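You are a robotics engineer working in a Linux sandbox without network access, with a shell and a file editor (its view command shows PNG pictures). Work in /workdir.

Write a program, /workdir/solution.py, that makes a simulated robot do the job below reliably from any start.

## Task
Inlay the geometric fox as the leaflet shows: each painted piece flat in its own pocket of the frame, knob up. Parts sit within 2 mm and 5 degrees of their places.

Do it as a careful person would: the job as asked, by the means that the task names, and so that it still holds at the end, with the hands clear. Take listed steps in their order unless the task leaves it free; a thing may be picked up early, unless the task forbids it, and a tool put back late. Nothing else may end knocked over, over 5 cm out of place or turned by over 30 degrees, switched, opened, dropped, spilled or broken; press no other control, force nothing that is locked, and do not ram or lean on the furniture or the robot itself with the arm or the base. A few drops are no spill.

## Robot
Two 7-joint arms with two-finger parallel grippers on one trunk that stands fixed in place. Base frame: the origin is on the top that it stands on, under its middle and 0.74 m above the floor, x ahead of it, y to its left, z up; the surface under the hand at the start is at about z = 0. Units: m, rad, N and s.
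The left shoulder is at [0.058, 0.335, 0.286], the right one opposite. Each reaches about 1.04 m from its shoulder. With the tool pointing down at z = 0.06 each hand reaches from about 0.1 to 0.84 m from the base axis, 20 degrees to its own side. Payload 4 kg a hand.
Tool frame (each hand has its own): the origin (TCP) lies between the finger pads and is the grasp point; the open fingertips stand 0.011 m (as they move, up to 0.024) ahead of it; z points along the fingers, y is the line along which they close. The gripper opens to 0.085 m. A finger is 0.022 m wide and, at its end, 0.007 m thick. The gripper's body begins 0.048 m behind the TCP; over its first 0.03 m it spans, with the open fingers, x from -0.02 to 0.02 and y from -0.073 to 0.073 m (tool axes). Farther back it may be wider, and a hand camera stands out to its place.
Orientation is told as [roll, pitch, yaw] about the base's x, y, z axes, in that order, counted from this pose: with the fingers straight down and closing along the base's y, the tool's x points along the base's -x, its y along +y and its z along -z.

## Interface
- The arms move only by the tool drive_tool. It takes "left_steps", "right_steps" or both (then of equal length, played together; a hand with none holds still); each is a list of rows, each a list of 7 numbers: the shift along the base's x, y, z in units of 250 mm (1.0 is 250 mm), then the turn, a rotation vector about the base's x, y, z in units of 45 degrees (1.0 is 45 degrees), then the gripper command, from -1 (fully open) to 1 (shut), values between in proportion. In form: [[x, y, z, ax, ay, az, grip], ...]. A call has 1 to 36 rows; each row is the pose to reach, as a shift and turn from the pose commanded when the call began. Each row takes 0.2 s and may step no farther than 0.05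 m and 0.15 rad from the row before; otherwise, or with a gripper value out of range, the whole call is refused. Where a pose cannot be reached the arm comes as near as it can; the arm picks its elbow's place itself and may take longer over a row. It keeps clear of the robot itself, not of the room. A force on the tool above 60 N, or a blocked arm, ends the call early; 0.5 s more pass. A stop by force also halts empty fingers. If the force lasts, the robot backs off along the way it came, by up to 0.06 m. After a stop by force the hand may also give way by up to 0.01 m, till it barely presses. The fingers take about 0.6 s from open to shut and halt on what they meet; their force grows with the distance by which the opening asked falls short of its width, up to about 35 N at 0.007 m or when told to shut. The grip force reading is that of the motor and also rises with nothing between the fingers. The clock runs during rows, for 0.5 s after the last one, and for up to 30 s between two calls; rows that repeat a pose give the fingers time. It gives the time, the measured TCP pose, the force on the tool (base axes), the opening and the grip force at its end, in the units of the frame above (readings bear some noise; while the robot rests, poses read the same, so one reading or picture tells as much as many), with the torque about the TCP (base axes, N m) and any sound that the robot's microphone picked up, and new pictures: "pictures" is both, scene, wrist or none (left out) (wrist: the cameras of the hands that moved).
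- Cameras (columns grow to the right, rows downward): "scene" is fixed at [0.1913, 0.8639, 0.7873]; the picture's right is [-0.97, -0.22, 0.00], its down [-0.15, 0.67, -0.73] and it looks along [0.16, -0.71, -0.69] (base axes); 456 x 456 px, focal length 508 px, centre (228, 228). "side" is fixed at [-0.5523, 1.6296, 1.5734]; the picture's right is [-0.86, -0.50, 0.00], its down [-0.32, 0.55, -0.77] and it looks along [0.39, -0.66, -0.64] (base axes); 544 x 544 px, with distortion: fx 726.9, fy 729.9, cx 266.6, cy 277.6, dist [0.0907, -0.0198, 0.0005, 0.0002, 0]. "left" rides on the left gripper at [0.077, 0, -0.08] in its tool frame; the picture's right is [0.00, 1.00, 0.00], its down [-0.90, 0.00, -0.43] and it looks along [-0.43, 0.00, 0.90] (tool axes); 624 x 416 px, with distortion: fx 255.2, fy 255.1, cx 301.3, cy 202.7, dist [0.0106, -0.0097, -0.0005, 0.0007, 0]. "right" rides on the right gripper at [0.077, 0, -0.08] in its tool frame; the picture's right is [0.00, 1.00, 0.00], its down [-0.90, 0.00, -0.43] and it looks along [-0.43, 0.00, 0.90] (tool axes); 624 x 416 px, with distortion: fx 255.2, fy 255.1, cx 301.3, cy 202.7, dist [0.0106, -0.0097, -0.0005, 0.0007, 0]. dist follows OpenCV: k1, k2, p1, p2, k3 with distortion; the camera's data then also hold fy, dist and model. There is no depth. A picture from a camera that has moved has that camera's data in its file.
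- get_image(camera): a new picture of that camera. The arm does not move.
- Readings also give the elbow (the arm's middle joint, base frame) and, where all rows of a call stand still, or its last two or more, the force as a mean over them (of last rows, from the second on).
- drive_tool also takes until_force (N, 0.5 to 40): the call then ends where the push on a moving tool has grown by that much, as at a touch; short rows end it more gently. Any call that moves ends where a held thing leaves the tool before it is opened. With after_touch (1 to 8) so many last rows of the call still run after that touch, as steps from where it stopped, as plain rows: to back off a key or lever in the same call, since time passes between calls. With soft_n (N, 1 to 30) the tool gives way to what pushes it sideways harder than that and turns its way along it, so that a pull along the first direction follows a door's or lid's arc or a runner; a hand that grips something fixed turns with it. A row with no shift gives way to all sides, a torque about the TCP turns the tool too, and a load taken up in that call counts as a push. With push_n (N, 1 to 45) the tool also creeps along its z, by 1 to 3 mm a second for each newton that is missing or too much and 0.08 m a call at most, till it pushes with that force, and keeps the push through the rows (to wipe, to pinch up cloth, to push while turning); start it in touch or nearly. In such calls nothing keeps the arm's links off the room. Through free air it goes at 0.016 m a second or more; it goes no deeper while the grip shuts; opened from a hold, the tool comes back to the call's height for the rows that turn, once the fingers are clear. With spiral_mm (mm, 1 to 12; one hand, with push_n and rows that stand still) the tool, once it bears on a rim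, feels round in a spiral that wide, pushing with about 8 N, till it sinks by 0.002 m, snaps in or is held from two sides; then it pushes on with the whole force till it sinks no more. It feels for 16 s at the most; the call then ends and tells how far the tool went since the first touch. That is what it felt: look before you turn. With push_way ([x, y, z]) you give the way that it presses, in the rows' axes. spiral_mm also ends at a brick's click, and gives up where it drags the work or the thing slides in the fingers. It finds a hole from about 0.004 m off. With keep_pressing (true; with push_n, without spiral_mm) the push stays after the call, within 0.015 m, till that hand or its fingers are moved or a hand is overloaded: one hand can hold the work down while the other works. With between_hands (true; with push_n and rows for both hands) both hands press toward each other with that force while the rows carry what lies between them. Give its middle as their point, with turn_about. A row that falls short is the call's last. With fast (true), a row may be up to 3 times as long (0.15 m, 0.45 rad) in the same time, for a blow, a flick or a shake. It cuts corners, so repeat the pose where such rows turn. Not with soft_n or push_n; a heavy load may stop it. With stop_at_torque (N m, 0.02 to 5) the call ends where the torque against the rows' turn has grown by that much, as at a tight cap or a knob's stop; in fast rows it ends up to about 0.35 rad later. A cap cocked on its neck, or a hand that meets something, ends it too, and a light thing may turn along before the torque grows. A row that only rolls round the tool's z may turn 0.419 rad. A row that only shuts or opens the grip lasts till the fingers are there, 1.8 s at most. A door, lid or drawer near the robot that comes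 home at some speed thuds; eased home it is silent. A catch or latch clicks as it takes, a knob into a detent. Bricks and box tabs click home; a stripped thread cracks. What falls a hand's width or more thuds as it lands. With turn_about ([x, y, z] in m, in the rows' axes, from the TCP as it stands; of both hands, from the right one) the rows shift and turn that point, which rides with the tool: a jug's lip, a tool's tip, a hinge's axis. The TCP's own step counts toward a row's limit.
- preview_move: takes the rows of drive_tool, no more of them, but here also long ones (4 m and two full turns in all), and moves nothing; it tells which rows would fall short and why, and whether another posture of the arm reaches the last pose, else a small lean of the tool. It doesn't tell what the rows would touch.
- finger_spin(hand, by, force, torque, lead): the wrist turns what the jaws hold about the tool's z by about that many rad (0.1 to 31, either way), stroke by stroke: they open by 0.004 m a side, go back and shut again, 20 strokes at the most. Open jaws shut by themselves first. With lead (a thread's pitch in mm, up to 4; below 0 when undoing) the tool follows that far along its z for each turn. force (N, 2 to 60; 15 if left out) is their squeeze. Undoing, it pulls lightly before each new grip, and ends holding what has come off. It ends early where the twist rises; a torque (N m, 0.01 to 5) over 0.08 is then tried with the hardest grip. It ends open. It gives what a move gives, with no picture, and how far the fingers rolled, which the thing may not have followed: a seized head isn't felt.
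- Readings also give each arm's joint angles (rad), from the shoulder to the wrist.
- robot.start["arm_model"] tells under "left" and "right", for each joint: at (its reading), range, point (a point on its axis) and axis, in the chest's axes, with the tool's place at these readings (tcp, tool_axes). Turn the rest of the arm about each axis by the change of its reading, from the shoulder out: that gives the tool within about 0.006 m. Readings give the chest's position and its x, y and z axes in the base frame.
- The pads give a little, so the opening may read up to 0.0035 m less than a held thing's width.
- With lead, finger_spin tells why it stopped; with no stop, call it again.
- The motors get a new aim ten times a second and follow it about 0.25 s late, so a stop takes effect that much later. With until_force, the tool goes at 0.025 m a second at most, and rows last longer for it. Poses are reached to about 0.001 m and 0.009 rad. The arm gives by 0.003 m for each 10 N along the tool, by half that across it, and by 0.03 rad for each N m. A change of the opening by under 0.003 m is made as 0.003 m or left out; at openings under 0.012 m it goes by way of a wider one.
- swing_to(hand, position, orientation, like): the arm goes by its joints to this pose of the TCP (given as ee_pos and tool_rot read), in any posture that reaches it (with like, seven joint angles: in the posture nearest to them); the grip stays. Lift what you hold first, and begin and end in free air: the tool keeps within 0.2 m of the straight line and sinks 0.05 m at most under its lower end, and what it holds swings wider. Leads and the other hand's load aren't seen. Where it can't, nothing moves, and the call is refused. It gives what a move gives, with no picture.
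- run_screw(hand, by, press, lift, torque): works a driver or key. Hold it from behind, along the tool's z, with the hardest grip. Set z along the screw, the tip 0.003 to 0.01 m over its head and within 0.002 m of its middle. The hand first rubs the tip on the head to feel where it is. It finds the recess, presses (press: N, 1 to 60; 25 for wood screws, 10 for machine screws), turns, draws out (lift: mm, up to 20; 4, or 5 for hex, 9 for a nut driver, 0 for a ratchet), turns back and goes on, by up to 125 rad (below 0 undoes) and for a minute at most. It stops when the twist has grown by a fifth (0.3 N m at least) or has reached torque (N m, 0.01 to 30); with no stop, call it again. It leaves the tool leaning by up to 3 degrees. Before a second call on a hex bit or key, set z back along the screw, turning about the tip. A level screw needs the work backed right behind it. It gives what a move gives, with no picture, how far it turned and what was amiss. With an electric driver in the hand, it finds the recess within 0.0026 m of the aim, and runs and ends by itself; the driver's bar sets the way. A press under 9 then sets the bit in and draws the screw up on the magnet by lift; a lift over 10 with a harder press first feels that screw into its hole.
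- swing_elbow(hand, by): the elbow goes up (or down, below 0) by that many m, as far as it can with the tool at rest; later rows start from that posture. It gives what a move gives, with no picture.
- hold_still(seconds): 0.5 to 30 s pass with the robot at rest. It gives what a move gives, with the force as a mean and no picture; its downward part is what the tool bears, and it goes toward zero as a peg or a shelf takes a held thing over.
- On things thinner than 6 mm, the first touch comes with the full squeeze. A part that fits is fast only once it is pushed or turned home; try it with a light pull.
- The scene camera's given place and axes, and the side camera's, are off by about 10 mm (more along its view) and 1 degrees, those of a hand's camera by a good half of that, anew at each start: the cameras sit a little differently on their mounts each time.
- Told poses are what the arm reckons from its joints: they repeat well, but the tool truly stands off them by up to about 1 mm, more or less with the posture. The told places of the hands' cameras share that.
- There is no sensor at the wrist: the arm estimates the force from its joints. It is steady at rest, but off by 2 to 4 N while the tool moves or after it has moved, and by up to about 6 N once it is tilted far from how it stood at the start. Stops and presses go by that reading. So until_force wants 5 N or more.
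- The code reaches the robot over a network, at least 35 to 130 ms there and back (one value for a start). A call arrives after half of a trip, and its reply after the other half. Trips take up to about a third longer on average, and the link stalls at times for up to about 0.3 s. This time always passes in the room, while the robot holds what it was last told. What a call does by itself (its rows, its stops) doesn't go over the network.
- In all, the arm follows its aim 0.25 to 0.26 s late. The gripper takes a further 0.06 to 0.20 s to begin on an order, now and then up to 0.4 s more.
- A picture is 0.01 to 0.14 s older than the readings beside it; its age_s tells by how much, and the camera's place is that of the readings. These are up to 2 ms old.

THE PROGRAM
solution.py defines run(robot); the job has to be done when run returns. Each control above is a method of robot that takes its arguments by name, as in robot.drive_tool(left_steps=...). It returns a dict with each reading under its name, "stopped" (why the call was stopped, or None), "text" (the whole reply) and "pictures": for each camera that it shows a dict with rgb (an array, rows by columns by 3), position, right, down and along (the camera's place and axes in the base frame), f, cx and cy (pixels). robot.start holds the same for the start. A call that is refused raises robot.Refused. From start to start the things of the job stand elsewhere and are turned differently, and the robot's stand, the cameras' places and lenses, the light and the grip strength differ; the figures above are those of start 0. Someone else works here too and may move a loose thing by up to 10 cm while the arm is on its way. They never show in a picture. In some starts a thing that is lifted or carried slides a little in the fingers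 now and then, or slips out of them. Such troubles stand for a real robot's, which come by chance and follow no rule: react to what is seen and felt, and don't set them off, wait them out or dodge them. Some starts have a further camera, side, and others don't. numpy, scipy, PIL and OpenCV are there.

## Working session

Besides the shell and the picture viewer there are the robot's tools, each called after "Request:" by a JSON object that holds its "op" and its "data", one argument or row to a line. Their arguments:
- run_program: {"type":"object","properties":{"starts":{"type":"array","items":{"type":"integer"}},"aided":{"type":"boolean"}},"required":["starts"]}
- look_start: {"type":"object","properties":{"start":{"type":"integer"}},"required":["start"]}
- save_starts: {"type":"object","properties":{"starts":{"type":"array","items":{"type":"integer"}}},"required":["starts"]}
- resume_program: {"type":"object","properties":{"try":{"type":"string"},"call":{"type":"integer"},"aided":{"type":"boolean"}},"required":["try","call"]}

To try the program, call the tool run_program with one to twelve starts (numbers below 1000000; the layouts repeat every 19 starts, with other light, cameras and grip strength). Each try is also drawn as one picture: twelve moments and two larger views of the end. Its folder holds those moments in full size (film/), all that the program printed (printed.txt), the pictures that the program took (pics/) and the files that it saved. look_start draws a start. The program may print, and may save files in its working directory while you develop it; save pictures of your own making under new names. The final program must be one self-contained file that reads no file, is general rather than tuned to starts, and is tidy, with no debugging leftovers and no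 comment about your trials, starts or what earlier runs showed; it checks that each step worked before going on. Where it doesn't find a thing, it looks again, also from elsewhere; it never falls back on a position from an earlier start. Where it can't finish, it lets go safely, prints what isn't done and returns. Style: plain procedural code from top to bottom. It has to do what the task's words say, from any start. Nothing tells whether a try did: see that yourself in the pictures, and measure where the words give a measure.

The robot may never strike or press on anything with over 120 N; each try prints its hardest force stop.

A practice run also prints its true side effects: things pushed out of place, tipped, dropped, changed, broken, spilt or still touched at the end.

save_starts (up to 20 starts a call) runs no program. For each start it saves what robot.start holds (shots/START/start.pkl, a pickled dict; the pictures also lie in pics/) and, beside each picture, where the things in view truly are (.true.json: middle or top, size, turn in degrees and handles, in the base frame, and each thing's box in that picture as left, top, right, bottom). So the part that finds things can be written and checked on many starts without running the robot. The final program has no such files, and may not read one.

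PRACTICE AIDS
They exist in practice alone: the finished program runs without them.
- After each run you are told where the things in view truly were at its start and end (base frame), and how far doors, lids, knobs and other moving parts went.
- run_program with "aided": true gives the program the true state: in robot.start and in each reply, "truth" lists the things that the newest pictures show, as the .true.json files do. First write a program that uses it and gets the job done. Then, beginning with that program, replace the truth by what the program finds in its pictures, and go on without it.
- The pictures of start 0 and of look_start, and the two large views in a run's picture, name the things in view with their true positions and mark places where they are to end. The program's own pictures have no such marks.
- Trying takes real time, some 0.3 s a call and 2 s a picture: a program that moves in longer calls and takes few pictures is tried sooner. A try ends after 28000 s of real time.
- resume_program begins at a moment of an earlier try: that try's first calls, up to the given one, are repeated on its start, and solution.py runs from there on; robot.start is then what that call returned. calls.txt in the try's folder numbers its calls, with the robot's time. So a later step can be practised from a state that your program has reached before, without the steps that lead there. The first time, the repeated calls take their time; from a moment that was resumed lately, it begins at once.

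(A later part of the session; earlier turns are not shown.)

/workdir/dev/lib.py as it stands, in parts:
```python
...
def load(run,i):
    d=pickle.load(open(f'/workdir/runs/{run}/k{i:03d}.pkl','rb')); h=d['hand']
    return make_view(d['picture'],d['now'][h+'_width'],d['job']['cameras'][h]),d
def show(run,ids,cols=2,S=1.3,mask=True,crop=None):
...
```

```bash
cd /workdir; cat dev/p3_arms.py dev/p4_motion.py
```

```text
# ---------------------------------------------------------------- the arms and the room they need

# Balls (x, y, z, radius) in the tool frame that cover the hand, its camera and the wrist.
HAND_BALLS = np.array([(0.085, 0, -0.092, 0.025), (0.065, 0.03, -0.16, 0.03), (0.065, -0.03, -0.16, 0.03),
                       (-0.05, 0, -0.09, 0.025), (0, 0.035, -0.05, 0.022), (0, -0.035, -0.05, 0.022),
                       (0, 0, -0.1, 0.045), (0, 0, -0.17, 0.047), (0, 0, -0.24, 0.047), (0, 0, -0.31, 0.052)])
KNOB_TOPS = FRAME_TOP + THICKNESS - POCKET_DEPTH + KNOB_HEIGHT
CARRY_HEIGHT = KNOB_TOPS + THICKNESS + 12 * MM
ARM_RADIUS, MAST_RADIUS = 0.047, 0.055
LEAFLET_FOOT, LEAFLET_TOP = 0.18, 0.27
PICK_OPENING, RELEASE_OPENING = 0.034, 0.019
SWING_HEIGHT, APPROACH, HOVER = 0.115, 0.095, 0.01
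TUCKED = np.array([0.2, 0, 1.75, 0, 1.19])
SIGHT_LINE = np.array([-0.26, 0, 0.966])


def arm_of(start, hand):
    model = start["arm_model"][hand]
    chest = pose(start["chest position"], np.array(start["chest axes"]).T)
    axes = np.array(model["axis"]) @ chest[:3, :3].T
    tool = pose(model["tcp"], Rotation.from_matrix(np.array(model["tool_axes"]).T).as_matrix())
    return {"at": np.array(model["at"]), "range": np.array(model["range"]), "tool": chest @ tool,
            "axes": axes / norm(axes, axis=1)[:, None], "points": apply(chest, np.array(model["point"]))}


def forward(arm, joints):
    """The tool's pose at these joint angles, and each joint's axis and place."""
    moved, axes, points = np.eye(4), [], []
    for axis, point, angle in zip(arm["axes"], arm["points"], joints - arm["at"]):
        axes.append(moved[:3, :3] @ axis)
        points.append(apply(moved, point))
        spin = turn(axis * angle)
        moved = moved @ pose(point - spin @ point, spin)
    return moved @ arm["tool"], np.array(axes), np.array(points)


def solve(arm, tool, joints, free=np.ones(7)):
    """The joint angles nearest to these that put the tool at this pose, or None."""
    for _ in range(25):
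        now, axes, points = forward(arm, joints)
        error = gap(now, tool) * [1, 1, 1, 0.3, 0.3, 0.3]
        if norm(error) < 0.5 * MM:
            return joints
        slopes = np.c_[np.cross(axes, now[:3, 3] - points), 0.3 * axes].T * free
        step = slopes.T @ np.linalg.solve(slopes @ slopes.T + 1e-4 * np.eye(6), error)
        joints = joints + step * min(1, 0.5 / abs(step).max())
    return None


def slack_of(arm, joints):
    """How far the arm is from its nearest joint limit or from being stretched, in rad."""
    if joints is None:
        return -1.0
    return min((joints - arm["range"][:, 0]).min(), (arm["range"][:, 1] - joints).min(), joints[3] - 0.25)


def posture(arm, tool, swivel=0.0):
    """The joint angles, elbow up and swung aside by swivel, that put the tool at this pose, or None."""
    wrist = tool[:3, 3] - 0.31 * tool[:3, 2] - arm["points"][1]
    if not 0.23 < norm(wrist) < 0.735:
        return None
    joints = np.array([np.arctan2(wrist[1], wrist[0]) * arm["axes"][0, 2], 0.5, swivel, 1.8, 0, 0.9, 0])
    now, axes, _ = forward(arm, joints)
    joints[6] = np.arctan2(np.cross(now[:3, 0], tool[:3, 0]) @ axes[6], now[:3, 0] @ tool[:3, 0])
    joints = solve(arm, tool, joints, np.arange(7) != 2)
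    return None if joints is None else (joints + np.pi) % (2 * np.pi) - np.pi


def leaning(yaw, lean):
    """The axes of a tool that leans about its closing line, with its camera on the upper side."""
    return turn(UP * yaw) @ turn([0, lean, 0]) @ TOOL_DOWN


def room_at(job, points):
    """How far points are from the robot's posts, the leaflet and what lies beyond the board's ends."""
    x, y, z = np.moveaxis(points, -1, 0)
    middle = job["board"][:3, 3]
    room = [np.maximum(0.81 * (middle[0] + LEAFLET_FOOT - x) + 0.59 * z, z - LEAFLET_TOP),
            np.maximum(BOARD_HALF[0] + 0.24 - abs(y - middle[1]), z - 0.14),
            np.hypot(x, y) - MAST_RADIUS]
    for arm in job["arms"].values():
        room.append(np.hypot(x - arm["points"][0, 0], y - arm["points"][0, 1]) - ARM_RADIUS)
    return np.min(room, 0)


def clearance(job, tool):
    """The least distance from the hand, fingertips aside, to anything that may stand in its way."""
    centres = apply(tool, HAND_BALLS[:, :3])
    return (np.minimum(room_at(job, centres), centres[:, 2] - KNOB_TOPS + 0.01) - HAND_BALLS[:, 3]).min()


def finger_room(tool, obstacles, opening):
    """The least distance from the fingers at this pose to any of these points."""
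    x, y, z = apply(inv(tool), obstacles).T
    return np.max([abs(x) - 0.011, abs(y) - opening / 2 - 0.011, z - fingertip_reach(0)], 0).min()


def grip_of(yaw, lean):
    """The tool's pose in a piece's frame when it holds the knob, with the fingertips just clear."""
    axes, aside = leaning(yaw, lean), 0.007 * np.sin(lean)
    height = 3 * MM + (0.011 - aside) * abs(np.sin(lean))
    return pose(UP * height - axes @ [-aside, 0, fingertip_reach(2 * KNOB_RADIUS)], axes)


def carry_path(arm, grip, start, end):
    """Level poses at carrying height that take a held piece from one posture of the arm to another."""
    count = 3 + int(abs(end - start).max() / 0.3)
    shares = np.linspace(0, 1, count)[:, None] ** [0.8, 0.6, 1, 0.6, 1, 0.6, 1.3]
    return [levelled(forward(arm, start + share * (end - start))[0] @ inv(grip), CARRY_HEIGHT)
            for share in shares]


def path_is_free(job, hand, name, grip, joints, pieces):
    """Whether the arm, starting at these joint angles, can take a held piece through these poses."""
    arm, corners = job["arms"][hand], body_of(name)
    least = min(0.008, room_at(job, apply(pieces[0], corners)).min() - 2 * MM)
    for piece in pieces:
        joints = solve(arm, piece @ grip, joints)
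        if (slack_of(arm, joints) < 0.06 or clearance(job, piece @ grip) < 0.008
                or room_at(job, apply(piece, corners)).min() < least):
            return False
    return True


def obstacles_near(job, piece):
    """Points on the frame and on the other pieces, which the fingers have to miss."""
    frame = job["frame"]
    others = [(other["name"], other["pose"]) for other in job["loose"]
              if norm(other["pose"][:3, 3] - piece[:3, 3]) > 0.015]
    others += [(name, frame @ seat_of(name)) for name in job["placed"]]
    return np.concatenate([apply(frame, along_sides(PLATE, 0, 8 * MM)[0])]
                          + [apply(place, np.r_[PIECE_EDGES[name][0], KNOB_RIM]) for name, place in others])


def ways_to_move(job, name, piece, goal):
    """Plans, best first, to take a piece by its knob and carry it to the goal."""
    obstacles = obstacles_near(job, piece)
    options = []
    for lean in (0, 0.2, -0.2, 0.4, 0.55, 0.7, 0.85):
        for yaw in np.radians(np.arange(0, 360, 12)):
            grip = grip_of(yaw, lean)
            room = min(clearance(job, piece @ grip), clearance(job, goal @ grip))
            if room < 0.008:
                continue
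            x, y, _ = apply(inv(grip), PIECE_EDGES[name][0]).T
            cost = (2 * abs(lean) + 30 * max(0, 0.03 - room) + np.mean((x < 0) & (abs(y) < 0.028))
                    + 300 * max(0, 0.002 - finger_room(piece @ grip, obstacles, PICK_OPENING))
                    + 100 * max(0, 0.005 - finger_room(raised(piece, 3 * MM) @ grip, obstacles, PICK_OPENING)))
            options += [(cost + 0.3 * (hand != job["busy"]) + abs(swivel), hand, grip, swivel)
                        for hand in HANDS for swivel in (0, 0.4, -0.4)]
    options.sort(key=lambda option: option[0])
    plans = []
    for index, (cost, hand, grip, swivel) in enumerate(options):
        arm = job["arms"][hand]
        start = posture(arm, piece @ grip, swivel)
        end = posture(arm, goal @ grip) if slack_of(arm, start) > 0.08 else None
        if slack_of(arm, end) > 0.08:
            cost += 3 * max(0, 0.45 - min(slack_of(arm, start), slack_of(arm, end)))
            plans.append((cost + 0.05 * abs(end - start).max(), hand, grip, start, end))
            plans.sort(key=lambda plan: plan[0])
        while plans and (index + 1 == len(options) or plans[0][0] <= options[index + 1][0]):
            _, hand, grip, start, end = plans.pop(0)
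            path = carry_path(job["arms"][hand], grip, start, end)
            if path_is_free(job, hand, name, grip, start, [piece] + path + [goal]):
                yield {"name": name, "hand": hand, "grip": grip, "joints": start, "path": path, "cost": _}


# ---------------------------------------------------------------- moving and looking

def tool_of(job, hand):
    spin = Rotation.from_euler("xyz", job["now"][hand + "_tool_rot"]).as_matrix()
    return pose(job["now"][hand + "_ee_pos"], spin @ TOOL_DOWN)


def joints_of(job, hand):
    return np.array(job["now"][hand + "_joint angles"])


def rows_for(job, hand, poses):
    """Rows of drive_tool that take the tool from where it is through these poses."""
    start, spin, rows = tool_of(job, hand), np.zeros(3), []
    for tool in poses:
        change = gap(start, tool)
        other_way = change[3:] * (1 - 2 * np.pi / max(norm(change[3:]), 1e-9))
        spin = min(change[3:], other_way, key=lambda vector, last=spin: norm(vector - last))
        rows.append([*change[:3] / 0.25, *spin / (np.pi / 4), 1 - 2 * job["openings"][hand] / FULL_OPENING])
    return np.array(rows).tolist()


def can_reach(job, hand, poses):
    text = job["robot"].preview_move(**{hand + "_steps": rows_for(job, hand, poses)})["text"]
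    log("preview", text[:300]) if "fall short" in text else 0  #D
    return "fall short" not in text


def drive(job, hand, waypoints, stride=0.035, **options):
    """Move the tool in straight lines through these poses; tells whether it got there unstopped."""
    poses = [tool_of(job, hand)]
    for waypoint in waypoints:
        start, change = poses[-1], gap(poses[-1], waypoint)
        count = 1 + int(max(norm(change[:3]) / stride, norm(change[3:]) / 0.11))
        poses += [nudge(start, change * (step + 1) / count) for step in range(count)]
    poses = poses[1:] + poses[-1:]
    for first in range(0, len(poses), 26):
        part = poses[first:first + 26]
        job["now"] = job["robot"].drive_tool(**{hand + "_steps": rows_for(job, hand, part)}, **options)
        left_over = gap(tool_of(job, hand), part[-1])
        if job["now"]["stopped"] or norm(left_over[:3]) > 4 * MM or norm(left_over[3:]) > 0.04:
            log("drive ended", job["now"]["stopped"], left_over * 1000, job["now"][hand + "_force"])  #D
            return False
    return True


def set_opening(job, hand, opening):
    """Open or shut the fingers where they are; gives the width between them."""
    job["openings"][hand] = opening
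    job["now"] = job["robot"].drive_tool(**{hand + "_steps": rows_for(job, hand, [tool_of(job, hand)] * 2)})
    return job["now"][hand + "_width"]


def rise(job, hand, height):
    tool = tool_of(job, hand)
    if tool[2, 3] < height - 5 * MM:
        drive(job, hand, [raised(tool, height - tool[2, 3])])


def swing(job, hand, tool, joints):
    """Swing the empty hand to a pose, by way of a drawn-in posture where the direct way is tight."""
    rise(job, hand, SWING_HEIGHT)
    arm, start = job["arms"][hand], joints_of(job, hand)
    drawn_in = [np.r_[end[0], TUCKED, end[6]] for end in (start, joints)]
    least = min(0.03, clearance(job, tool), clearance(job, tool_of(job, hand))) - 5 * MM
    for stops in ([], drawn_in[:1], drawn_in[1:], drawn_in):
        way = [forward(arm, between)[0] for one, other in zip([start] + stops, stops + [joints])
               for between in np.linspace(one, other, 14)]
        if all(clearance(job, step) > least and step[2, 3] > SWING_HEIGHT - 0.02 for step in way):
            break
    else:
        log("swing: no free way")  #D
        return False
    for target, like in [(forward(arm, stop)[0], stop) for stop in stops] + [(tool, joints)]:
        orientation = Rotation.from_matrix(target[:3, :3] @ TOOL_DOWN).as_euler("xyz")
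        try:
            job["now"] = job["robot"].swing_to(hand=hand, position=target[:3, 3].tolist(),
                                               orientation=orientation.tolist(), like=like.tolist())
        except job["robot"].Refused as refusal:
            log("swing refused", hand, target[:3, 3], refusal)  #D
            return False
        if job["now"]["stopped"] or norm(gap(tool_of(job, hand), target)[:3]) > 0.01:
            log("swing stopped", job["now"]["stopped"])  #D
            return False
    return True


def park(job, hand):
    """Swing a hand out to its own side, clear of the work and of the other arm."""
    arm = job["arms"][hand]
    heading = np.sign(arm["points"][0, 1]) * arm["axes"][0, 2] * 1.5
    joints = np.r_[heading, TUCKED, np.clip(joints_of(job, hand)[6], -2, 2)]
    return swing(job, hand, forward(arm, joints)[0], joints)


def travel(job, hand, tool, joints):
    """Bring a hand to a pose, with the other one parked."""
    if hand != job["busy"] and not park(job, job["busy"]):
        return False
    job["busy"] = hand
    return swing(job, hand, tool, joints)


def photograph(job, hand):
    reply = job["robot"].get_image(camera=hand)
    keep(job, hand, reply)  #D
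    return make_view(reply["pictures"][hand], job["now"][hand + "_width"], job["cameras"][hand])


def look_at(job, point, distance, hands=HANDS, heading=None):
    """Take a picture of a point from above, if need be from this heading; gives None if it can't."""
    options = []
    for hand in hands:
        arm = job["arms"][hand]
        for lean in (0.2, 0.0, 0.45, 0.7):
            for yaw in np.radians(np.arange(0, 360, 20)):
                axes = leaning(yaw, lean)
                tool = pose(point - axes @ (SIGHT_LINE * distance + CAMERA_IN_TOOL[:3, 3]), axes)
                if tool[2, 3] < SWING_HEIGHT or clearance(job, tool) < 0.025:
                    continue
                joints = posture(arm, tool)
                if slack_of(arm, joints) > 0.12:
                    turning = (0.1 * abs(joints - joints_of(job, hand)).max() if heading is None
                               else 3 * (1 - np.cos(yaw - heading)))
                    options.append((abs(lean - 0.2) + 0.4 * (hand != job["busy"]) + turning, hand, tool, joints))
    for _, hand, tool, joints in sorted(options, key=lambda option: option[0])[:12:3]:
        if travel(job, hand, tool, joints):
            return photograph(job, hand)
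    return None
```

```bash
cd /workdir; cat dev/p5_job.py; cat dev/lib.py dev/res.py
```

```text
# ---------------------------------------------------------------- finding the frame and the pieces

def without(view, bodies):
    """A view with these convex bodies left out."""
    view = dict(view, free=view["free"].copy())
    for body in bodies:
        blot(view, view["free"], body, 2)
    return view


def bodies_of(name, piece):
    return [apply(piece, body_of(name)), apply(piece, KNOB_BODY)]


def unplaced(job):
    return [name for name in PIECES if name not in job["placed"]]


def see_frame(job, view):
    """Update the frame's pose from a view in which it is about where it was; tells whether it is."""
    seated = [body for name in job["placed"] for body in bodies_of(name, job["frame"] @ seat_of(name))]
    frame, share = fit_frame(without(view, seated), job["frame"], unplaced(job))
    log(f"  frame {share:.2f}", gap(job["frame"], frame) * 1000)  #D
    if share > 0.6:
        job["frame"] = frame
    return share > 0.6


def calibrate(job, hand):
    """Find the frame, and from views all round it how this hand's camera sits and sees colour."""
    points = [job["board"][:3, 3]] + [np.array([0.33, y, FRAME_TOP]) for y in (-0.2, 0.2, 0.0, -0.35, 0.35)]
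    for point in points:
        view = look_at(job, point, 0.34, [hand])
        frame, share = search_frame(view, PIECES) if view else (None, 0)
        if share > 0.6:
            break
    else:
        return False
    job["board"] = frame @ pose(MIDDLE)
    views, frames = [view], [frame]
    for heading, distance in ((0.0, 0.22), (1.6, 0.25), (3.1, 0.22), (-1.6, 0.25), (0.8, 0.3), (-2.4, 0.3)):
        view = look_at(job, job["board"][:3, 3], distance, [hand], heading)
        frame, share = search_frame(view, PIECES) if view else (None, 0)
        if share > 0.6:
            views.append(view)
            frames.append(frame)
        if len(views) >= 5:
            mount, job["frame"], residual = fit_mount(views, frames, PIECES)
            log("mount", hand, gap(np.eye(4), mount) * 1000, f"{residual:.2f}", job["frame"][:3, 3], yaw_of(job["frame"]))  #D
            if residual < 0.6:
                white = job["cameras"][hand]["white"] * np.median(list(map(plate_white, views, frames)), 0)
                job["cameras"][hand] = {"white": white, "mount": mount, "calibrated": True}
                job["board"] = job["frame"] @ pose(MIDDLE)
                return True
    return False


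def forget(job, point, radius):
    job["loose"] = [guess for guess in job["loose"] if norm((guess["pose"][:3, 3] - point)[:2]) > radius]


def remember(job, guess):
    """Add a loose piece to those known; of two guesses at one place the better one stays."""
    point = guess["pose"][:3, 3]
    if all(other["score"] < guess["score"] or norm((other["pose"][:3, 3] - point)[:2]) > 0.026
           for other in job["loose"]):
        forget(job, point, 0.026)
        job["loose"].append(guess)


def note_pieces(job, view):
    """Remember the loose pieces that a view shows beside the frame."""
    plate = apply(job["frame"], np.r_[at_height(PLATE, 0), at_height(PLATE, BOARD_TOP - FRAME_TOP)])
    middle = job["board"][:3, 3]

    def allowed(places):
        ahead, aside = places[..., 0] - middle[0], abs(places[..., 1] - middle[1])
        return (ahead < LEAFLET_FOOT + 0.12 * (aside > 0.23)) & (aside < BOARD_HALF[0] + 0.24)

    for guess in detect_pieces(without(view, [plate]), allowed, unplaced(job)):
        remember(job, guess)


def note_on_frame(job, view, name, point):
    """Remember this piece if a view shows it lying on the frame, or leaning on it, near a point."""
    guesses = [guess for height in (FRAME_TOP, FRAME_TOP + 0.012)
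               for guess in recognise(view, np.r_[point[:2], height], [name], 0.04)]
    log("  on frame", [(round(g["score"], 2), g["pose"][:3, 3].round(3)) for g in guesses])  #D
    best = max(guesses, key=lambda guess: guess["score"])
    if best["score"] > 0.4:
        remember(job, best)


def look_around(job, point, name):
    """Look afresh at the place where a piece was last known to be."""
    job["loose"] = [guess for guess in job["loose"] if guess["name"] != name]
    for distance in (0.22, 0.32):
        view = look_at(job, np.r_[point[:2], BOARD_TOP], distance)
        if view is None:
            continue
        forget(job, point, 0.03)
        note_pieces(job, view)
        if beside_frame(job["frame"], point) < 0.05:
            note_on_frame(job, view, name, point)
        if any(guess["name"] == name and guess["score"] > 0.7 for guess in job["loose"]):
            return


def survey(job, shift):
    """Look over the board and the table round it for loose pieces."""
    x, y, _ = job["board"][:3, 3]
    half = [(x + 0.08, 0.26), (x + 0.08, 0.42), (x - 0.1, 0.42), (x - 0.1, 0.24)]
    points = ([(ahead, y + aside) for ahead, aside in half] + [(0.07, 0.17), (0.14, 0), (0.05, -0.17)]
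              + [(ahead, y - aside) for ahead, aside in half[::-1]])
    job["loose"] = []
    for point in points:
        view = look_at(job, np.r_[np.add(point, shift), BOARD_TOP], 0.28)
        if view:
            note_pieces(job, view)
    log("survey", [(g["name"], round(g["score"], 2), g["pose"][:3, 3].round(3).tolist()) for g in job["loose"]])  #D


def examine(job, views, earlier):
    """The best guess, from all these close views, at the piece that lies where an earlier one has it."""
    guesses = [earlier] + recognise(views[0], earlier["pose"][:3, 3], unplaced(job), 0.012)
    guesses = sorted((judge(views, guess["name"], guess["pose"]) for guess in guesses), key=lambda guess: -guess["score"])
    log("  examine", [(g["name"], round(g["score"], 2), g["flat"]) for g in guesses[:4]], guesses[0]["pose"][:3, 3] * 1000, f"yaw {np.degrees(yaw_of(guesses[0]['pose'])):.1f} tilt {np.degrees(tilt_of(guesses[0]['pose'])):.1f}")  #D
    return guesses[0]


# ---------------------------------------------------------------- taking a piece and laying it in

def shift_tool(job, hand, view, targets, stride, **options):
    """Drive the tool through poses that were worked out in a view taken where it stands."""
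    return drive(job, hand, [nudge(tool_of(job, hand), gap(view["tool"], target)) for target in targets],
                 stride, **options)


def let_go(job, hand, opening):
    """Open the fingers and draw the hand straight back."""
    set_opening(job, hand, opening)
    drive(job, hand, [tool_of(job, hand) @ pose(-UP * APPROACH)])


def approach(job, guess, goal, skip):
    """Bring a hand over a piece in a way that also reaches the goal; gives the plan, or None."""
    plans = list(islice(ways_to_move(job, guess["name"], guess["pose"], goal), 12))
    for plan in plans[skip:] + plans[:skip]:
        hand, grip = plan["hand"], plan["grip"]
        arm, grasp = job["arms"][hand], guess["pose"] @ grip
        above = grasp @ pose([-0.045, 0, -APPROACH - 0.005])
        if clearance(job, above) < 0.008:
            above = grasp @ pose([0, 0, -APPROACH - 0.02])
        joints = solve(arm, above, plan["joints"], np.arange(7) != 2)
        log(" plan", hand, f"lean {tilt_of(grip):.2f} cost {plan['cost']:.2f}", plan["joints"])  #D
        if (slack_of(arm, joints) > 0.05 and travel(job, hand, above, joints)
                and can_reach(job, hand, [grasp] + [piece @ grip for piece in plan["path"] + [goal]])):
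            return plan
    return None


def grasp(job, plan, guess):
    """Check a piece from close by, twice, and shut the fingers on its knob; tells whether they hold it."""
    hand, grip, name = plan["hand"], plan["grip"], guess["name"]
    set_opening(job, hand, PICK_OPENING)
    views = []
    for distance, stride, options in ((0.032, 0.035, {}), (0, 0.005, {"until_force": 10})):
        views.append(photograph(job, hand))
        point, expected = guess["pose"][:3, 3], guess["pose"]
        guess = examine(job, views, guess)
        forget(job, point, 0.02)
        if guess["score"] > 0.45:
            remember(job, guess)
        if guess["score"] > 0.6 and (guess["name"] != name or norm(gap(expected, guess["pose"])[3:]) > 0.25):
            return False
        if guess["score"] < 0.45 or guess["name"] != name or not shift_tool(
                job, hand, views[-1], [guess["pose"] @ grip @ pose(-UP * distance)], stride, **options):
            break
    else:
        width = set_opening(job, hand, 0)
        log(f"  width {width * 1000:.1f}", job["now"][hand + "_force"])  #D
        if 0.008 < width < 0.016:
            forget(job, guess["pose"][:3, 3], 0.02)
            view = photograph(job, hand)
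            spread = [0.001, 0.001, 0.0003, 0.005, 0.005, 0.05] if guess["flat"] else [0.001] * 3 + [0.03] * 3
            piece, (share,) = fit_piece([dict(view, setting="held")], name, guess["pose"], guess["pose"], spread, (3, 2, 2))
            log(f"  grasped {share:.2f}", gap(inv(grip), inv(view["tool"]) @ guess["pose"]) * 1000, gap(inv(grip), inv(view["tool"]) @ piece) * 1000)  #D
            plan["held"] = inv(view["tool"]) @ piece if share > 0.6 else inv(grip)
            return True
    let_go(job, hand, PICK_OPENING)
    look_around(job, point, name)
    return False


def is_holding(job, hand):
    return job["now"][hand + "_width"] > 0.006


def line_up(job, plan, height):
    """Measure the held piece and the frame in one view; gives it and the tool's pose over the pocket."""
    view, name = photograph(job, plan["hand"]), plan["name"]
    piece, share = fit_held(view, name, view["tool"] @ plan["held"])
    log(f"  held {share:.2f}", gap(plan["held"], inv(view["tool"]) @ piece) * 1000)  #D
    if share < 0.4 or not see_frame(job, without(view, bodies_of(name, piece))):
        return view, None
    log("  off seat", gap(seat_of(name), inv(job["frame"]) @ piece) * 1000)  #D
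    return view, raised(job["frame"] @ seat_of(name), height) @ inv(piece) @ view["tool"]


def lay_in(job, plan):
    """Line the held piece up with its pocket and lower it; tells whether it went down freely."""
    hand = plan["hand"]
    for attempt in range(6):
        view, target = line_up(job, plan, HOVER)
        if target is None or not is_holding(job, hand):
            return False
        error = gap(view["tool"], target)
        if attempt == 5 or (norm(error[:2]) < 0.7 * MM and abs(error[2]) < 4 * MM and norm(error[3:]) < 0.014):
            break
        shift_tool(job, hand, view, [raised(target, max(0, -error[2] - 0.006)), target], 0.012)
    bottom = tool_of(job, hand)[2, 3] + error[2] + 0.3 * MM - HOVER
    shift_tool(job, hand, view, [target, raised(target, 0.3 * MM - HOVER)], 0.0015, until_force=8)
    short = tool_of(job, hand)[2, 3] - bottom
    log(f"  down {short * 1000:.1f}", job["now"][hand + "_force"])  #D
    if short > 1.5 * MM and not job["now"]["stopped"]:
        drive(job, hand, [raised(tool_of(job, hand), short - 1 * MM)])
    return short < 2 * MM


def is_seated(job, views, name):
    """Whether these views show a piece flat in its pocket."""
    seat = job["frame"] @ seat_of(name)
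    piece, shares = fit_piece([dict(view, setting="seated") for view in views], name, seat, seat,
                              [0.001, 0.001, 0.002, 0.03, 0.03, 0.03], (3, 2, 2))
    log(f"  seated {name} {np.round(shares, 2)}", gap(seat_of(name), inv(job["frame"]) @ piece) * 1000)  #D
    return np.mean(shares) > 0.75 and abs(apply(piece, body_of(name)) - apply(seat, body_of(name))).max() < 2.2 * MM


def inlay(job, guess, skip):
    """One go at taking a loose piece to its pocket."""
    name = guess["name"]
    plan = approach(job, guess, job["frame"] @ seat_of(name), skip)
    if plan is None:
        look_around(job, guess["pose"][:3, 3], name)
        return
    if not grasp(job, plan, guess):
        return
    hand, tool = plan["hand"], tool_of(job, plan["hand"])
    lift = max(0.02, CARRY_HEIGHT - guess["pose"][2, 3])
    if (drive(job, hand, [raised(tool, lift)], 0.02)
            and drive(job, hand, [piece @ plan["grip"] for piece in plan["path"]])):
        lay_in(job, plan)
    point = (tool_of(job, hand) @ inv(plan["grip"]))[:3, 3]
    let_go(job, hand, RELEASE_OPENING)
    if norm((point - (job["frame"] @ seat_of(name))[:3, 3])[:2]) < 0.01:
        view = photograph(job, hand)
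        job["placed"].append(name)
        if see_frame(job, view) and is_seated(job, [view], name):
            return
        job["placed"].remove(name)
    look_around(job, point, name)


def run(robot):
    job = {"robot": robot, "now": robot.start, "arms": {hand: arm_of(robot.start, hand) for hand in HANDS},
           "cameras": {hand: {"white": np.full(3, 200.0), "mount": np.eye(4), "calibrated": False} for hand in HANDS},
           "openings": dict.fromkeys(HANDS, FULL_OPENING), "busy": "left", "frame": None,
           "board": pose([0.3, 0, FRAME_TOP]), "loose": [], "placed": []}
    if not (calibrate(job, "right") and calibrate(job, "left")):
        return
    survey(job, (0, 0))
    for name in sum(STEPS, ()):
        for attempt in range(4):
            guesses = [guess for guess in job["loose"] if guess["name"] == name]
            if not guesses or name in job["placed"]:
                break
            log("==", name, len(guesses), job["now"]["clock"])  #D
            inlay(job, max(guesses, key=lambda guess: guess["score"]), attempt // 2 * 3)
    for heading in (0, 2, 4):
        views = [look_at(job, job["board"][:3, 3], 0.24, heading=heading)]
    park(job, job["busy"])
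    print("placed", len(job["placed"]))
import glob,pickle,json
exec(''.join(open(f).read() for f in sorted(glob.glob('/workdir/dev/p[0-9]_*.py'))))
np.set_printoptions(precision=3,suppress=True,linewidth=170)
def raw_cam(): return dict(white=np.full(3,200.),mount=np.eye(4),calibrated=False)
def true_pose(t):
    n=t['name'][:-6]; P=shape_of(n); c=(P.min(0)+P.max(0))/2; R=turn(UP*np.radians(t['yaw']))
    return n,pose(np.array(t['centre'])-R@np.r_[c,0.004],R)
def draw(view,items,S=2,mask=True):
    im=np.uint8(np.clip(view['image']*230,0,255)); 
    im=cv2.resize(im,None,fx=S,fy=S,interpolation=cv2.INTER_CUBIC)
    if mask: cv2.drawContours(im,cv2.findContours(cv2.resize(np.uint8(view['free']),None,fx=S,fy=S),cv2.RETR_LIST,cv2.CHAIN_APPROX_NONE)[0],-1,(255,0,255),1)
    px=lambda P: np.int32(((project(view,P)+.5)*S-.5)*16)
    for n,T,txt in items:
        if n=='frame':
            for k in PIECES: cv2.polylines(im,[px(apply(T,at_height(polygon(PIECES[k][0],POCKET_INSET),0)))],True,(0,255,0),1,cv2.LINE_AA,4)
            continue
        cv2.polylines(im,[px(apply(T,at_height(shape_of(n),0))),px(apply(T,KNOB_RIM))],True,(0,255,255),1,cv2.LINE_AA,4)
        if txt: cv2.putText(im,txt,tuple((px(T[:3,3])//16+[10,-25]).tolist()),0,.45,(255,255,0),1,cv2.LINE_AA)
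    return im
def save(ims,cols,path='/workdir/v/a.png'):
    h,w=ims[0].shape[:2]; M=np.zeros((h*-(-len(ims)//cols),w*cols,3),np.uint8)
    for j,i in enumerate(ims): M[j//cols*h:j//cols*h+i.shape[0],j%cols*w:j%cols*w+i.shape[1]]=i
    cv2.imwrite(path,M[...,::-1])
log=lambda *a: print(*a)
def load(run,i):
    d=pickle.load(open(f'/workdir/runs/{run}/k{i:03d}.pkl','rb')); h=d['hand']
    return make_view(d['picture'],d['now'][h+'_width'],d['job']['cameras'][h]),d
def show(run,ids,cols=2,S=1.3,mask=True,crop=None):
    ims=[]
    for i in ids:
        v,d=load(run,i); J=d['job']
        im=draw(v,[(g['name'],g['pose'],f"{g['name']} {g['score']:.2f}") for g in J['loose'] if apply(inv(v['pose']),g['pose'][:3,3])[2]>.05] if mask else [],S,mask)
        if crop: im=im[int(crop[1]*S):int(crop[3]*S),int(crop[0]*S):int(crop[2]*S)].copy()
        cv2.putText(im,str(i),(5,20),0,.7,(255,0,0),2); ims.append(im)
    save(ims,cols)
import sys,re,glob,pickle,numpy as np
for run in sorted(sum((glob.glob(f'/workdir/runs/{a}*') for a in sys.argv[1:]),[])):
    L=open(run+'/log.txt').read()
    f=lambda r:np.array([float(x) for x in re.findall(r,L)])
    print(run.split('/')[-1],'goes',L.count('\n=='),'down',f(r'down (\S+)').round(1).tolist(),'held min',f(r'held (0\S+)').min(),'seated',np.sort(f(r'seated \D+\[(\S+?)\]'))[:3],'frame min',f(r'  frame (\S+)').min())
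    for l in L.split('\n'):
        if re.search('ended|refused|preview|on frame|no free|stopped|!!',l): print('     ',l[:170])
```

```bash
cd /workdir; python3 dev/res.py 010; echo; grep -n -A28 '== right ear' runs/010_start0/log.txt | cut -c1-220 | head -90
```

```text
010_start0 goes 30 down [0.2, 8.0, 4.3, -0.0, 2.1, 4.8, 3.4, 6.7, 5.3, 0.2, 21.7, 6.8, 10.6, 7.1, 10.8, 11.3, 7.1, 5.8, 0.4, 0.2, 0.2] held min 0.36 seated [0.25 0.27 0.31] frame min 0.56
      swing: no free way
      drive ended stopped in row 23 (right hand): the held thing left the tool; the commanded pose is now the measured one [  17.72  -20.28    1.04   -5.76    1.09 -344.73] [1.
        on frame [((0.33), ([0.42, 0.14, 0.04])), ((0.31), ([0.44, 0.1 , 0.02])), ((0.28), ([0.42, 0.13, 0.04])), ((0.34), ([0.43, 0.1 , 0.04])), ((0.33), ([0.42, 0.14, 0.04]))
        on frame [((0.35), ([0.44, 0.1 , 0.02])), ((0.31), ([0.44, 0.11, 0.02])), ((0.3), ([0.42, 0.14, 0.04])), ((0.37), ([0.42, 0.14, 0.04])), ((0.3), ([0.42, 0.14, 0.04])), 
      drive ended None [-4.16  0.76 -7.19 15.57 -3.55 -2.44] [3.4, -0.2, 14.6]
      drive ended None [  4.09  -2.08   9.48 -16.5   10.23  -0.23] [0.6, -1.3, -0.6]
        on frame [((0.8), ([0.41, 0.14, 0.04])), ((0.23), ([0.43, 0.1 , 0.02])), ((0.22), ([0.45, 0.16, 0.02])), ((0.76), ([0.41, 0.14, 0.04])), ((0.12), ([0.43, 0.1 , 0.03])),
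      drive ended stopped in row 6 (left hand): the force on the tool changed by as much as was asked; the commanded pose now lies on the row's line, as far along as the tool g
        on frame [((0.8), ([0.41, 0.14, 0.04])), ((0.51), ([0.45, 0.15, 0.02])), ((0.24), ([0.43, 0.1 , 0.02])), ((0.8), ([0.41, 0.14, 0.04])), ((0.4), ([0.45, 0.15, 0.03])), (
      drive ended stopped in row 8 (left hand): the force on the tool changed by as much as was asked; the commanded pose now lies on the row's line, as far along as the tool g
      drive ended stopped in row 9 (left hand): the force on the tool changed by as much as was asked; the commanded pose now lies on the row's line, as far along as the tool g
      drive ended stopped in row 9 (left hand): the force on the tool changed by as much as was asked; the commanded pose now lies on the row's line, as far along as the tool g
        on frame [((0.78), ([0.39, 0.16, 0.04])), ((0.35), ([0.35, 0.18, 0.04])), ((-0.12), ([0.42, 0.14, 0.04])), ((0.77), ([0.39, 0.16, 0.04])), ((0.36), ([0.35, 0.18, 0.04])
      drive ended stopped in row 9 (left hand): the force on the tool changed by as much as was asked; the commanded pose now lies on the row's line, as far along as the tool g
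        on frame [((0.72), ([0.39, 0.16, 0.04])), ((0.28), ([0.35, 0.14, 0.04])), ((0.11), ([0.41, 0.13, 0.02])), ((0.71), ([0.39, 0.16, 0.04])), ((0.29), ([0.35, 0.14, 0.04]))
      drive ended stopped in row 6 (left hand): the force on the tool changed by as much as was asked; the commanded pose now lies on the row's line, as far along as the tool g
        on frame [((0.7), ([0.39, 0.16, 0.04])), ((0.46), ([0.35, 0.14, 0.04])), ((0.12), ([0.41, 0.13, 0.02])), ((0.7), ([0.39, 0.16, 0.04])), ((0.46), ([0.35, 0.14, 0.04])), 
      drive ended stopped in row 8 (left hand): the force on the tool changed by as much as was asked; the commanded pose now lies on the row's line, as far along as the tool g
        on frame [((0.74), ([0.39, 0.16, 0.03])), ((0.39), ([0.35, 0.14, 0.04])), ((0.15), ([0.41, 0.13, 0.02])), ((0.73), ([0.39, 0.16, 0.03])), ((0.39), ([0.35, 0.14, 0.04]))
      drive ended None [ -1.61  -0.07 -14.12  13.58  10.58   2.46] [-3.9, 7.4, 34.6]
      drive ended stopped in row 3 (left hand): the force on the tool passed its limit at 67 N (the readings are from after the stop); the commanded pose is now the measured on
      drive ended None [ -3.07   0.51 -12.08  12.87  13.99  -2.33] [-1.4, 4.3, 32.6]
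      drive ended stopped in row 3 (left hand): the force on the tool passed its limit at 61 N (the readings are from after the stop); the commanded pose is now the measured on
      drive ended None [ -2.83   0.79 -11.82  15.57  14.49  -2.69] [-1.9, 4.0, 32.4]
      drive ended stopped in row 4 (left hand): the force on the tool changed by as much as was asked; the commanded pose now lies on the row's line, as far along as the tool g
        on frame [((0.53), ([0.35, 0.14, 0.04])), ((0.23), ([0.32, 0.11, 0.04])), ((0.2), ([0.39, 0.16, 0.04])), ((0.53), ([0.35, 0.14, 0.04])), ((0.28), ([0.32, 0.11, 0.04])),
        on frame [((0.6), ([0.35, 0.14, 0.04])), ((0.24), ([0.32, 0.1 , 0.04])), ((0.22), ([0.39, 0.16, 0.04])), ((0.6), ([0.35, 0.14, 0.04])), ((0.25), ([0.32, 0.11, 0.03])), 
        on frame [((0.5), ([0.35, 0.14, 0.04])), ((0.3), ([0.32, 0.11, 0.05])), ((0.19), ([0.39, 0.16, 0.04])), ((0.51), ([0.35, 0.14, 0.04])), ((0.27), ([0.32, 0.11, 0.04])), 
        on frame [((0.56), ([0.35, 0.14, 0.04])), ((0.31), ([0.32, 0.11, 0.02])), ((0.22), ([0.39, 0.16, 0.04])), ((0.56), ([0.35, 0.14, 0.04])), ((0.23), ([0.32, 0.11, 0.04]))
        on frame [((0.47), ([0.35, 0.14, 0.04])), ((0.22), ([0.32, 0.11, 0.04])), ((0.2), ([0.39, 0.16, 0.03])), ((0.42), ([0.35, 0.14, 0.03])), ((0.19), ([0.39, 0.16, 0.03])),
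        on frame [((0.53), ([0.35, 0.14, 0.04])), ((0.2), ([0.32, 0.11, 0.02])), ((0.16), ([0.39, 0.16, 0.02])), ((0.52), ([0.35, 0.14, 0.04])), ((0.19), ([0.32, 0.11, 0.03])),
        on frame [((0.5), ([0.35, 0.14, 0.04])), ((0.18), ([0.32, 0.11, 0.03])), ((0.15), ([0.39, 0.16, 0.04])), ((0.49), ([0.35, 0.14, 0.04])), ((0.17), ([0.32, 0.11, 0.04])),
        on frame [((0.56), ([0.35, 0.14, 0.04])), ((0.29), ([0.32, 0.11, 0.03])), ((0.17), ([0.39, 0.16, 0.04])), ((0.55), ([0.35, 0.14, 0.04])), ((0.24), ([0.32, 0.11, 0.03]))
      drive ended stopped in row 7 (left hand): the force on the tool changed by as much as was asked; the commanded pose now lies on the row's line, as far along as the tool g
        on frame [((0.78), ([0.35, 0.07, 0.04])), ((0.22), ([0.39, 0.05, 0.04])), ((0.1), ([0.35, 0.03, 0.02])), ((0.78), ([0.35, 0.07, 0.04])), ((0.22), ([0.39, 0.05, 0.04])),
        on frame [((0.65), ([0.35, 0.07, 0.04])), ((0.28), ([0.39, 0.05, 0.04])), ((0.19), ([0.32, 0.1 , 0.04])), ((0.65), ([0.35, 0.07, 0.04])), ((0.26), ([0.39, 0.05, 0.04]))
        on frame [((0.71), ([0.35, 0.07, 0.04])), ((0.35), ([0.39, 0.05, 0.04])), ((0.28), ([0.32, 0.1 , 0.04])), ((0.74), ([0.35, 0.07, 0.04])), ((0.35), ([0.39, 0.05, 0.04]))
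      drive ended stopped in row 5 (left hand): the force on the tool changed by as much as was asked; the commanded pose now lies on the row's line, as far along as the tool g
        on frame [((0.59), ([0.34, 0.07, 0.02])), ((0.25), ([0.39, 0.05, 0.04])), ((0.21), ([0.33, 0.1 , 0.04])), ((0.61), ([0.35, 0.07, 0.04])), ((0.28), ([0.39, 0.05, 0.03]))
        on frame [((0.72), ([0.35, 0.07, 0.04])), ((0.31), ([0.39, 0.05, 0.04])), ((0.28), ([0.32, 0.1 , 0.03])), ((0.73), ([0.35, 0.07, 0.04])), ((0.31), ([0.39, 0.05, 0.04]))
      drive ended stopped in row 7 (left hand): the force on the tool changed by as much as was asked; the commanded pose now lies on the row's line, as far along as the tool g
        on frame [((0.75), ([0.35, 0.08, 0.04])), ((0.23), ([0.39, 0.05, 0.03])), ((0.19), ([0.32, 0.1 , 0.03])), ((0.75), ([0.35, 0.08, 0.04])), ((0.27), ([0.32, 0.1 , 0.03]))
      drive ended stopped in row 4 (left hand): the force on the tool changed by as much as was asked; the commanded pose now lies on the row's line, as far along as the tool g
        on frame [((0.77), ([0.33, 0.11, 0.04])), ((0.45), ([0.32, 0.1 , 0.04])), ((0.18), ([0.34, 0.07, 0.04])), ((0.77), ([0.33, 0.11, 0.04])), ((0.44), ([0.32, 0.1 , 0.04]))
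      drive ended stopped in row 7 (right hand): the force on the tool changed by as much as was asked; the commanded pose now lies on the row's line, as far along as the tool 
        on frame [((0.89), ([0.33, 0.1 , 0.04])), ((0.43), ([0.32, 0.1 , 0.04])), ((0.28), ([0.34, 0.07, 0.03])), ((0.89), ([0.33, 0.1 , 0.04])), ((0.49), ([0.32, 0.1 , 0.04]))
      drive ended stopped in row 9 (right hand): the force on the tool changed by as much as was asked; the commanded pose now lies on the row's line, as far along as the tool 
        on frame [((0.91), ([0.33, 0.1 , 0.04])), ((0.5), ([0.32, 0.1 , 0.04])), ((0.32), ([0.34, 0.07, 0.04])), ((0.91), ([0.33, 0.1 , 0.04])), ((0.47), ([0.32, 0.1 , 0.04])),
      drive ended stopped in row 8 (right hand): the force on the tool changed by as much as was asked; the commanded pose now lies on the row's line, as far along as the tool 
        on frame [((0.88), ([0.33, 0.1 , 0.04])), ((0.48), ([0.33, 0.1 , 0.03])), ((0.37), ([0.34, 0.07, 0.04])), ((0.88), ([0.33, 0.1 , 0.04])), ((0.44), ([0.32, 0.1 , 0.03]))
      drive ended stopped in row 4 (right hand): the held thing left the tool; the commanded pose is now the measured one [ 0.4  0.3  0.1  0.   0.  -1. ] [0.0, 1.3, 2.1]
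010_start12 goes 14 down [0.4, 0.3, -0.6, 0.8, -0.5, 0.5, -0.0, -0.4, -0.3, 0.7, 0.1, -0.2, -0.5, 0.2] held min 0.65 seated [0.9  0.91 0.93] frame min 0.86
      swing: no free way
      swing: no free way
      swing: no free way
      swing: no free way
      swing: no free way
      swing: no free way
      swing: no free way
      swing: no free way
      swing refused left [ 0.17 -0.34  0.16] it found no way there; nothing moved
      preview left hand would fall short: row 1, 2, 3, 12 (row 1: the arm would meet the robot's body; short by 0.015 m and 0.0 rad; another posture of the arm reaches the last
010_start14 goes 14 down [11.1, -0.3, 0.2, 2.4, -0.2, -0.5, -0.2, -0.4, 0.3, 0.4, 0.5, -0.3, 0.4, 0.1] held min 0.41 seated [0.82 0.91 0.93] frame min 0.87
      swing: no free way
      drive ended None [ 0.75 -3.18 -2.82  0.35  2.81  4.06] [-1.7, 5.2, 13.8]
      drive ended stopped in row 5 (left hand): the force on the tool changed by as much as was asked; the commanded pose now lies on the row's line, as far along as the tool g
      swing: no free way
      swing refused right [0.17 0.35 0.16] it found no way there; nothing moved
      swing: no free way
      swing refused right [0.18 0.31 0.14] it found no way there; nothing moved
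      swing: no free way
      swing: no free way
      swing: no free way
010_start15 goes 14 down [-0.1, 0.4, -0.0, -0.1, 0.1, 0.1, -0.4, -0.2, 0.7, 0.3, 0.0, -0.2, 3.7, 0.6] held min 0.58 seated [0.88 0.9  0.92] frame min 0.84
      swing: no free way
      swing: no free way
      swing: no free way
      drive ended stopped in row 9 (left hand): the force on the tool changed by as much as was asked; the commanded pose now lies on the row's line, as far along as the tool g
010_start8 goes 14 down [0.1, 0.7, 0.2, -0.3, 0.2, 0.7, 0.0, 0.3, 0.6, 0.3, -0.0, 0.3, 3.4, -0.1] held min 0.73 seated [0.93 0.94 0.94] frame min 0.79
      swing: no free way
010_start9 goes 15 down [0.6, -0.6, -0.1, 0.1, -0.2, 0.3, 0.4, -0.4, 0.4, 0.8, 1.8, -0.3, 2.9, 0.5] held min 0.61 seated [0.87 0.92 0.93] frame min 0.86
      swing: no free way
      drive ended stopped in row 8 (right hand): the force on the tool changed by as much as was asked; the commanded pose now lies on the row's line, as far along as the tool 
      drive ended stopped in row 9 (left hand): the force on the tool changed by as much as was asked; the commanded pose now lies on the row's line, as far along as the tool g

47:== right ear 1 164.4
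48- plan right lean 0.00 cost 0.81 [1.33 0.97 0.   1.18 0.   0.99 0.03]
49-  [pic 28 right t=179]
50-  examine [('right ear', (0.9), True), ('right ear', (0.9), True), ('right ear', (0.59), True), ('right ear', (0.53), True)] [206.49 262.22  16.  ] yaw 78.2 tilt 0.0
51-  [pic 29 right t=181]
52-  examine [('right ear', (0.88), True), ('right ear', (0.88), True), ('right ear', (0.56), True), ('right ear', (0.45), False)] [206.69 262.28  16.  ] yaw 78.3 tilt 0.0
53-  width 12.0 [1.8, 1.3, 4.0]
54-  [pic 30 right t=185]
55-  grasped 0.82 [-0.23 -0.87 -0.11  0.83  2.87  4.36] [ 0.13  0.36 -0.08  0.87  2.91  2.28]
56-drive ended stopped in row 23 (right hand): the held thing left the tool; the commanded pose is now the measured one [  17.72  -20.28    1.04   -5.76    1.09 -344.73] [1.2, 0.6, 2.1]
57-  [pic 31 right t=197]
58-  on frame [((0.33), ([0.42, 0.14, 0.04])), ((0.31), ([0.44, 0.1 , 0.02])), ((0.28), ([0.42, 0.13, 0.04])), ((0.34), ([0.43, 0.1 , 0.04])), ((0.33), ([0.42, 0.14, 0.04])), ((0.28), ([0.42, 0.13, 0.04]))]
59-  [pic 32 right t=200]
60-  on frame [((0.35), ([0.44, 0.1 , 0.02])), ((0.31), ([0.44, 0.11, 0.02])), ((0.3), ([0.42, 0.14, 0.04])), ((0.37), ([0.42, 0.14, 0.04])), ((0.3), ([0.42, 0.14, 0.04])), ((0.29), ([0.43, 0.11, 0.03]))]
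61-== left eye 1 199.9
62- plan right lean 0.20 cost 0.89 [ 1.05  1.2   0.    0.67 -0.1   1.1  -2.64]
63- plan left lean 0.00 cost 0.93 [-0.02  0.56  0.    2.17 -0.    0.41  0.6 ]
64-  [pic 33 left t=215]
65-  examine [('left eye', (0.9), True), ('left eye', (0.9), True), ('right eye', (0.61), True), ('right shoulder', (0.43), True)] [409.82 336.03  16.  ] yaw -81.7 tilt 0.0
66-  [pic 34 left t=217]
67-  examine [('left eye', (0.84), True), ('left eye', (0.84), True), ('right eye', (0.54), True), ('right shoulder', (0.37), False)] [409.92 336.41  16.02] yaw -81.6 tilt 0.0
68-  width 12.0 [0.4, -0.4, 1.7]
69-  [pic 35 left t=221]
70-  grasped 0.83 [ 0.12 -0.61  0.04  0.45 -1.3  -3.35] [ 0.52 -0.59  0.08 -0.05 -1.74  3.49]
71-  [pic 36 left t=225]
72-  held 0.83 [  0.31  -0.2    2.49  -5.5   -4.48 -38.78]
73-  frame 0.87 [-0.05  0.28  0.11 -0.55 -0.02 -0.05]
74-  off seat [ 1.17  0.33 33.28 -6.07  4.74 37.6 ]
75-drive ended None [-4.16  0.76 -7.19 15.57 -3.55 -2.44] [3.4, -0.2, 14.6]
```

```bash
cd /workdir; sed -n '/== left ear/,/== right ear/p' runs/010_start14/log.txt | cut -c1-220
```

```text
== left ear 3 133.3
 plan left lean 0.40 cost 1.50 [ 1.22  1.16  0.    0.76 -0.12  1.1   0.64]
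  [pic 22 left t=139]
  examine [('left ear', (0.74), True), ('left ear', (0.74), True), ('right ear', (0.69), True), ('right ear', (0.51), True)] [ 270.67 -358.81   16.  ] yaw -47.2 tilt 0.0
  [pic 23 left t=141]
  examine [('left ear', (0.65), True), ('left ear', (0.64), False), ('right ear', (0.6), True), ('right ear', (0.45), True)] [ 270.88 -359.32   16.  ] yaw -46.7 tilt 0.0
  width 11.5 [-3.9, -1.0, 2.2]
  [pic 24 left t=146]
  grasped 0.50 [-0.28 -0.23 -0.25  4.86  1.55  1.53] [  0.81  -0.26   0.23  10.72   1.27 -13.01]
  [pic 25 left t=152]
  held 0.41 [  1.01   0.42  -3.77 -19.39  -0.1   44.26]
  frame 0.95 [-0.39  0.14 -0.02 -2.06 -0.13  0.19]
  off seat [ -0.47   0.25  40.57  -6.4   -2.72 -41.21]
drive ended None [ 0.75 -3.18 -2.82  0.35  2.81  4.06] [-1.7, 5.2, 13.8]
  [pic 26 left t=154]
  held 0.58 [  0.84  -0.39  -2.7    3.69   0.83 -10.6 ]
  frame 0.94 [ 0.19  0.26  0.05  0.1  -0.19  0.08]
  off seat [-1.8  -0.44 11.91  1.25 -2.12 55.27]
  [pic 27 left t=155]
  held 0.61 [  0.04  -0.87   0.43  32.65   1.83 -72.62]
  frame 0.95 [-0.14  0.02  0.03 -0.04  0.17 -0.32]
  off seat [-0.57  1.67  7.66 -2.04 -0.42 76.18]
  [pic 28 left t=156]
  held 0.66 [  0.8   -0.65  -0.89  32.04   0.55 -75.11]
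  frame 0.95 [ 0.18 -0.17 -0.09  0.19 -0.2   0.27]
  off seat [ 2.78  0.72  9.14 12.12  0.41  0.78]
  [pic 29 left t=158]
  held 0.64 [ -0.44  -0.53   1.05  31.57   1.74 -65.07]
  frame 0.95 [-0.05 -0.03  0.16 -0.03  0.71 -0.27]
  off seat [ 1.16 -0.49  6.94  0.34 -6.24 -8.31]
  [pic 30 left t=159]
  held 0.73 [  1.6    0.08  -3.27  27.77  -2.26 -67.13]
  frame 0.94 [-0.18  0.16  0.01 -0.33 -0.25  0.01]
  off seat [-0.17 -1.68 13.63 -4.03  6.17 -8.08]
drive ended stopped in row 5 (left hand): the force on the tool changed by as much as was asked; the commanded pose now lies on the row's line, as far along as the tool got [  0.15  -0.8  -11.12  -6.19  -3.97   0.09] [-2
  down 11.1 [-2.3, -0.7, 1.1]
  [pic 31 left t=164]
  frame 0.96 [-0.04 -0.07 -0.16 -0.13 -0.14  0.36]
  seated left ear [0.82] [ 1.09  0.27  0.45 15.39 -8.97 14.94]
== right ear 1 163.8
```

```bash
cd /workdir; cat > /tmp/a.py <<'E'
import sys; sys.path.insert(0,'/workdir/dev')
from lib import *
show('010_start14',[22,23,24,25,26,27,28,29,30,31],cols=3,S=1.6,mask=False,crop=(130,60,480,380))
for i in range(22,32):
    v,d=load('010_start14',i)
    for t in d['truth']:
        if t['name'].startswith('left ear'): print(i,t, v['tool'][:3,3])
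E
python3 /tmp/a.py
```

```text
22 {'name': 'left ear piece', 'centre': [0.276, -0.362, 0.016], 'size': [0.041, 0.055, 0.024], 'yaw': -45.0, 'tilt': 20, 'foot_top_z': [-0.007, 0.039]} [ 0.289 -0.299  0.134]
23 {'name': 'left ear piece', 'centre': [0.276, -0.362, 0.016], 'size': [0.041, 0.055, 0.024], 'yaw': -45.0, 'tilt': 20, 'foot_top_z': [-0.007, 0.039]} [ 0.276 -0.34   0.076]
24 {'name': 'left ear piece', 'centre': [0.275, -0.362, 0.016], 'size': [0.041, 0.055, 0.024], 'yaw': -45.0, 'tilt': 20, 'foot_top_z': [-0.007, 0.039]} [ 0.273 -0.353  0.046]
25 {'name': 'left ear piece', 'centre': [0.4, 0.113, 0.067], 'size': [0.041, 0.055, 0.024], 'yaw': -89.0, 'tilt': 20, 'foot_top_z': [0.044, 0.09]} [0.403 0.121 0.096]
26 {'name': 'left ear piece', 'centre': [0.399, 0.114, 0.04], 'size': [0.041, 0.055, 0.024], 'yaw': -84.0, 'tilt': 16, 'foot_top_z': [0.021, 0.06]} [0.402 0.123 0.069]
27 {'name': 'left ear piece', 'centre': [0.401, 0.113, 0.039], 'size': [0.041, 0.055, 0.024], 'yaw': -86.0, 'tilt': 11, 'foot_top_z': [0.022, 0.057]} [0.405 0.122 0.068]
28 {'name': 'left ear piece', 'centre': [0.4, 0.109, 0.04], 'size': [0.041, 0.055, 0.024], 'yaw': -90.0, 'tilt': 12, 'foot_top_z': [0.022, 0.057]} [0.404 0.118 0.068]
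29 {'name': 'left ear piece', 'centre': [0.398, 0.111, 0.04], 'size': [0.041, 0.055, 0.024], 'yaw': -90.0, 'tilt': 12, 'foot_top_z': [0.022, 0.057]} [0.403 0.12  0.068]
30 {'name': 'left ear piece', 'centre': [0.397, 0.112, 0.041], 'size': [0.041, 0.055, 0.024], 'yaw': -90.0, 'tilt': 12, 'foot_top_z': [0.024, 0.059]} [0.402 0.121 0.07 ]
31 {'name': 'left ear piece', 'centre': [0.399, 0.112, 0.038], 'size': [0.041, 0.055, 0.024], 'yaw': -89.0, 'tilt': 7, 'foot_top_z': [0.022, 0.054]} [0.438 0.137 0.156]
```

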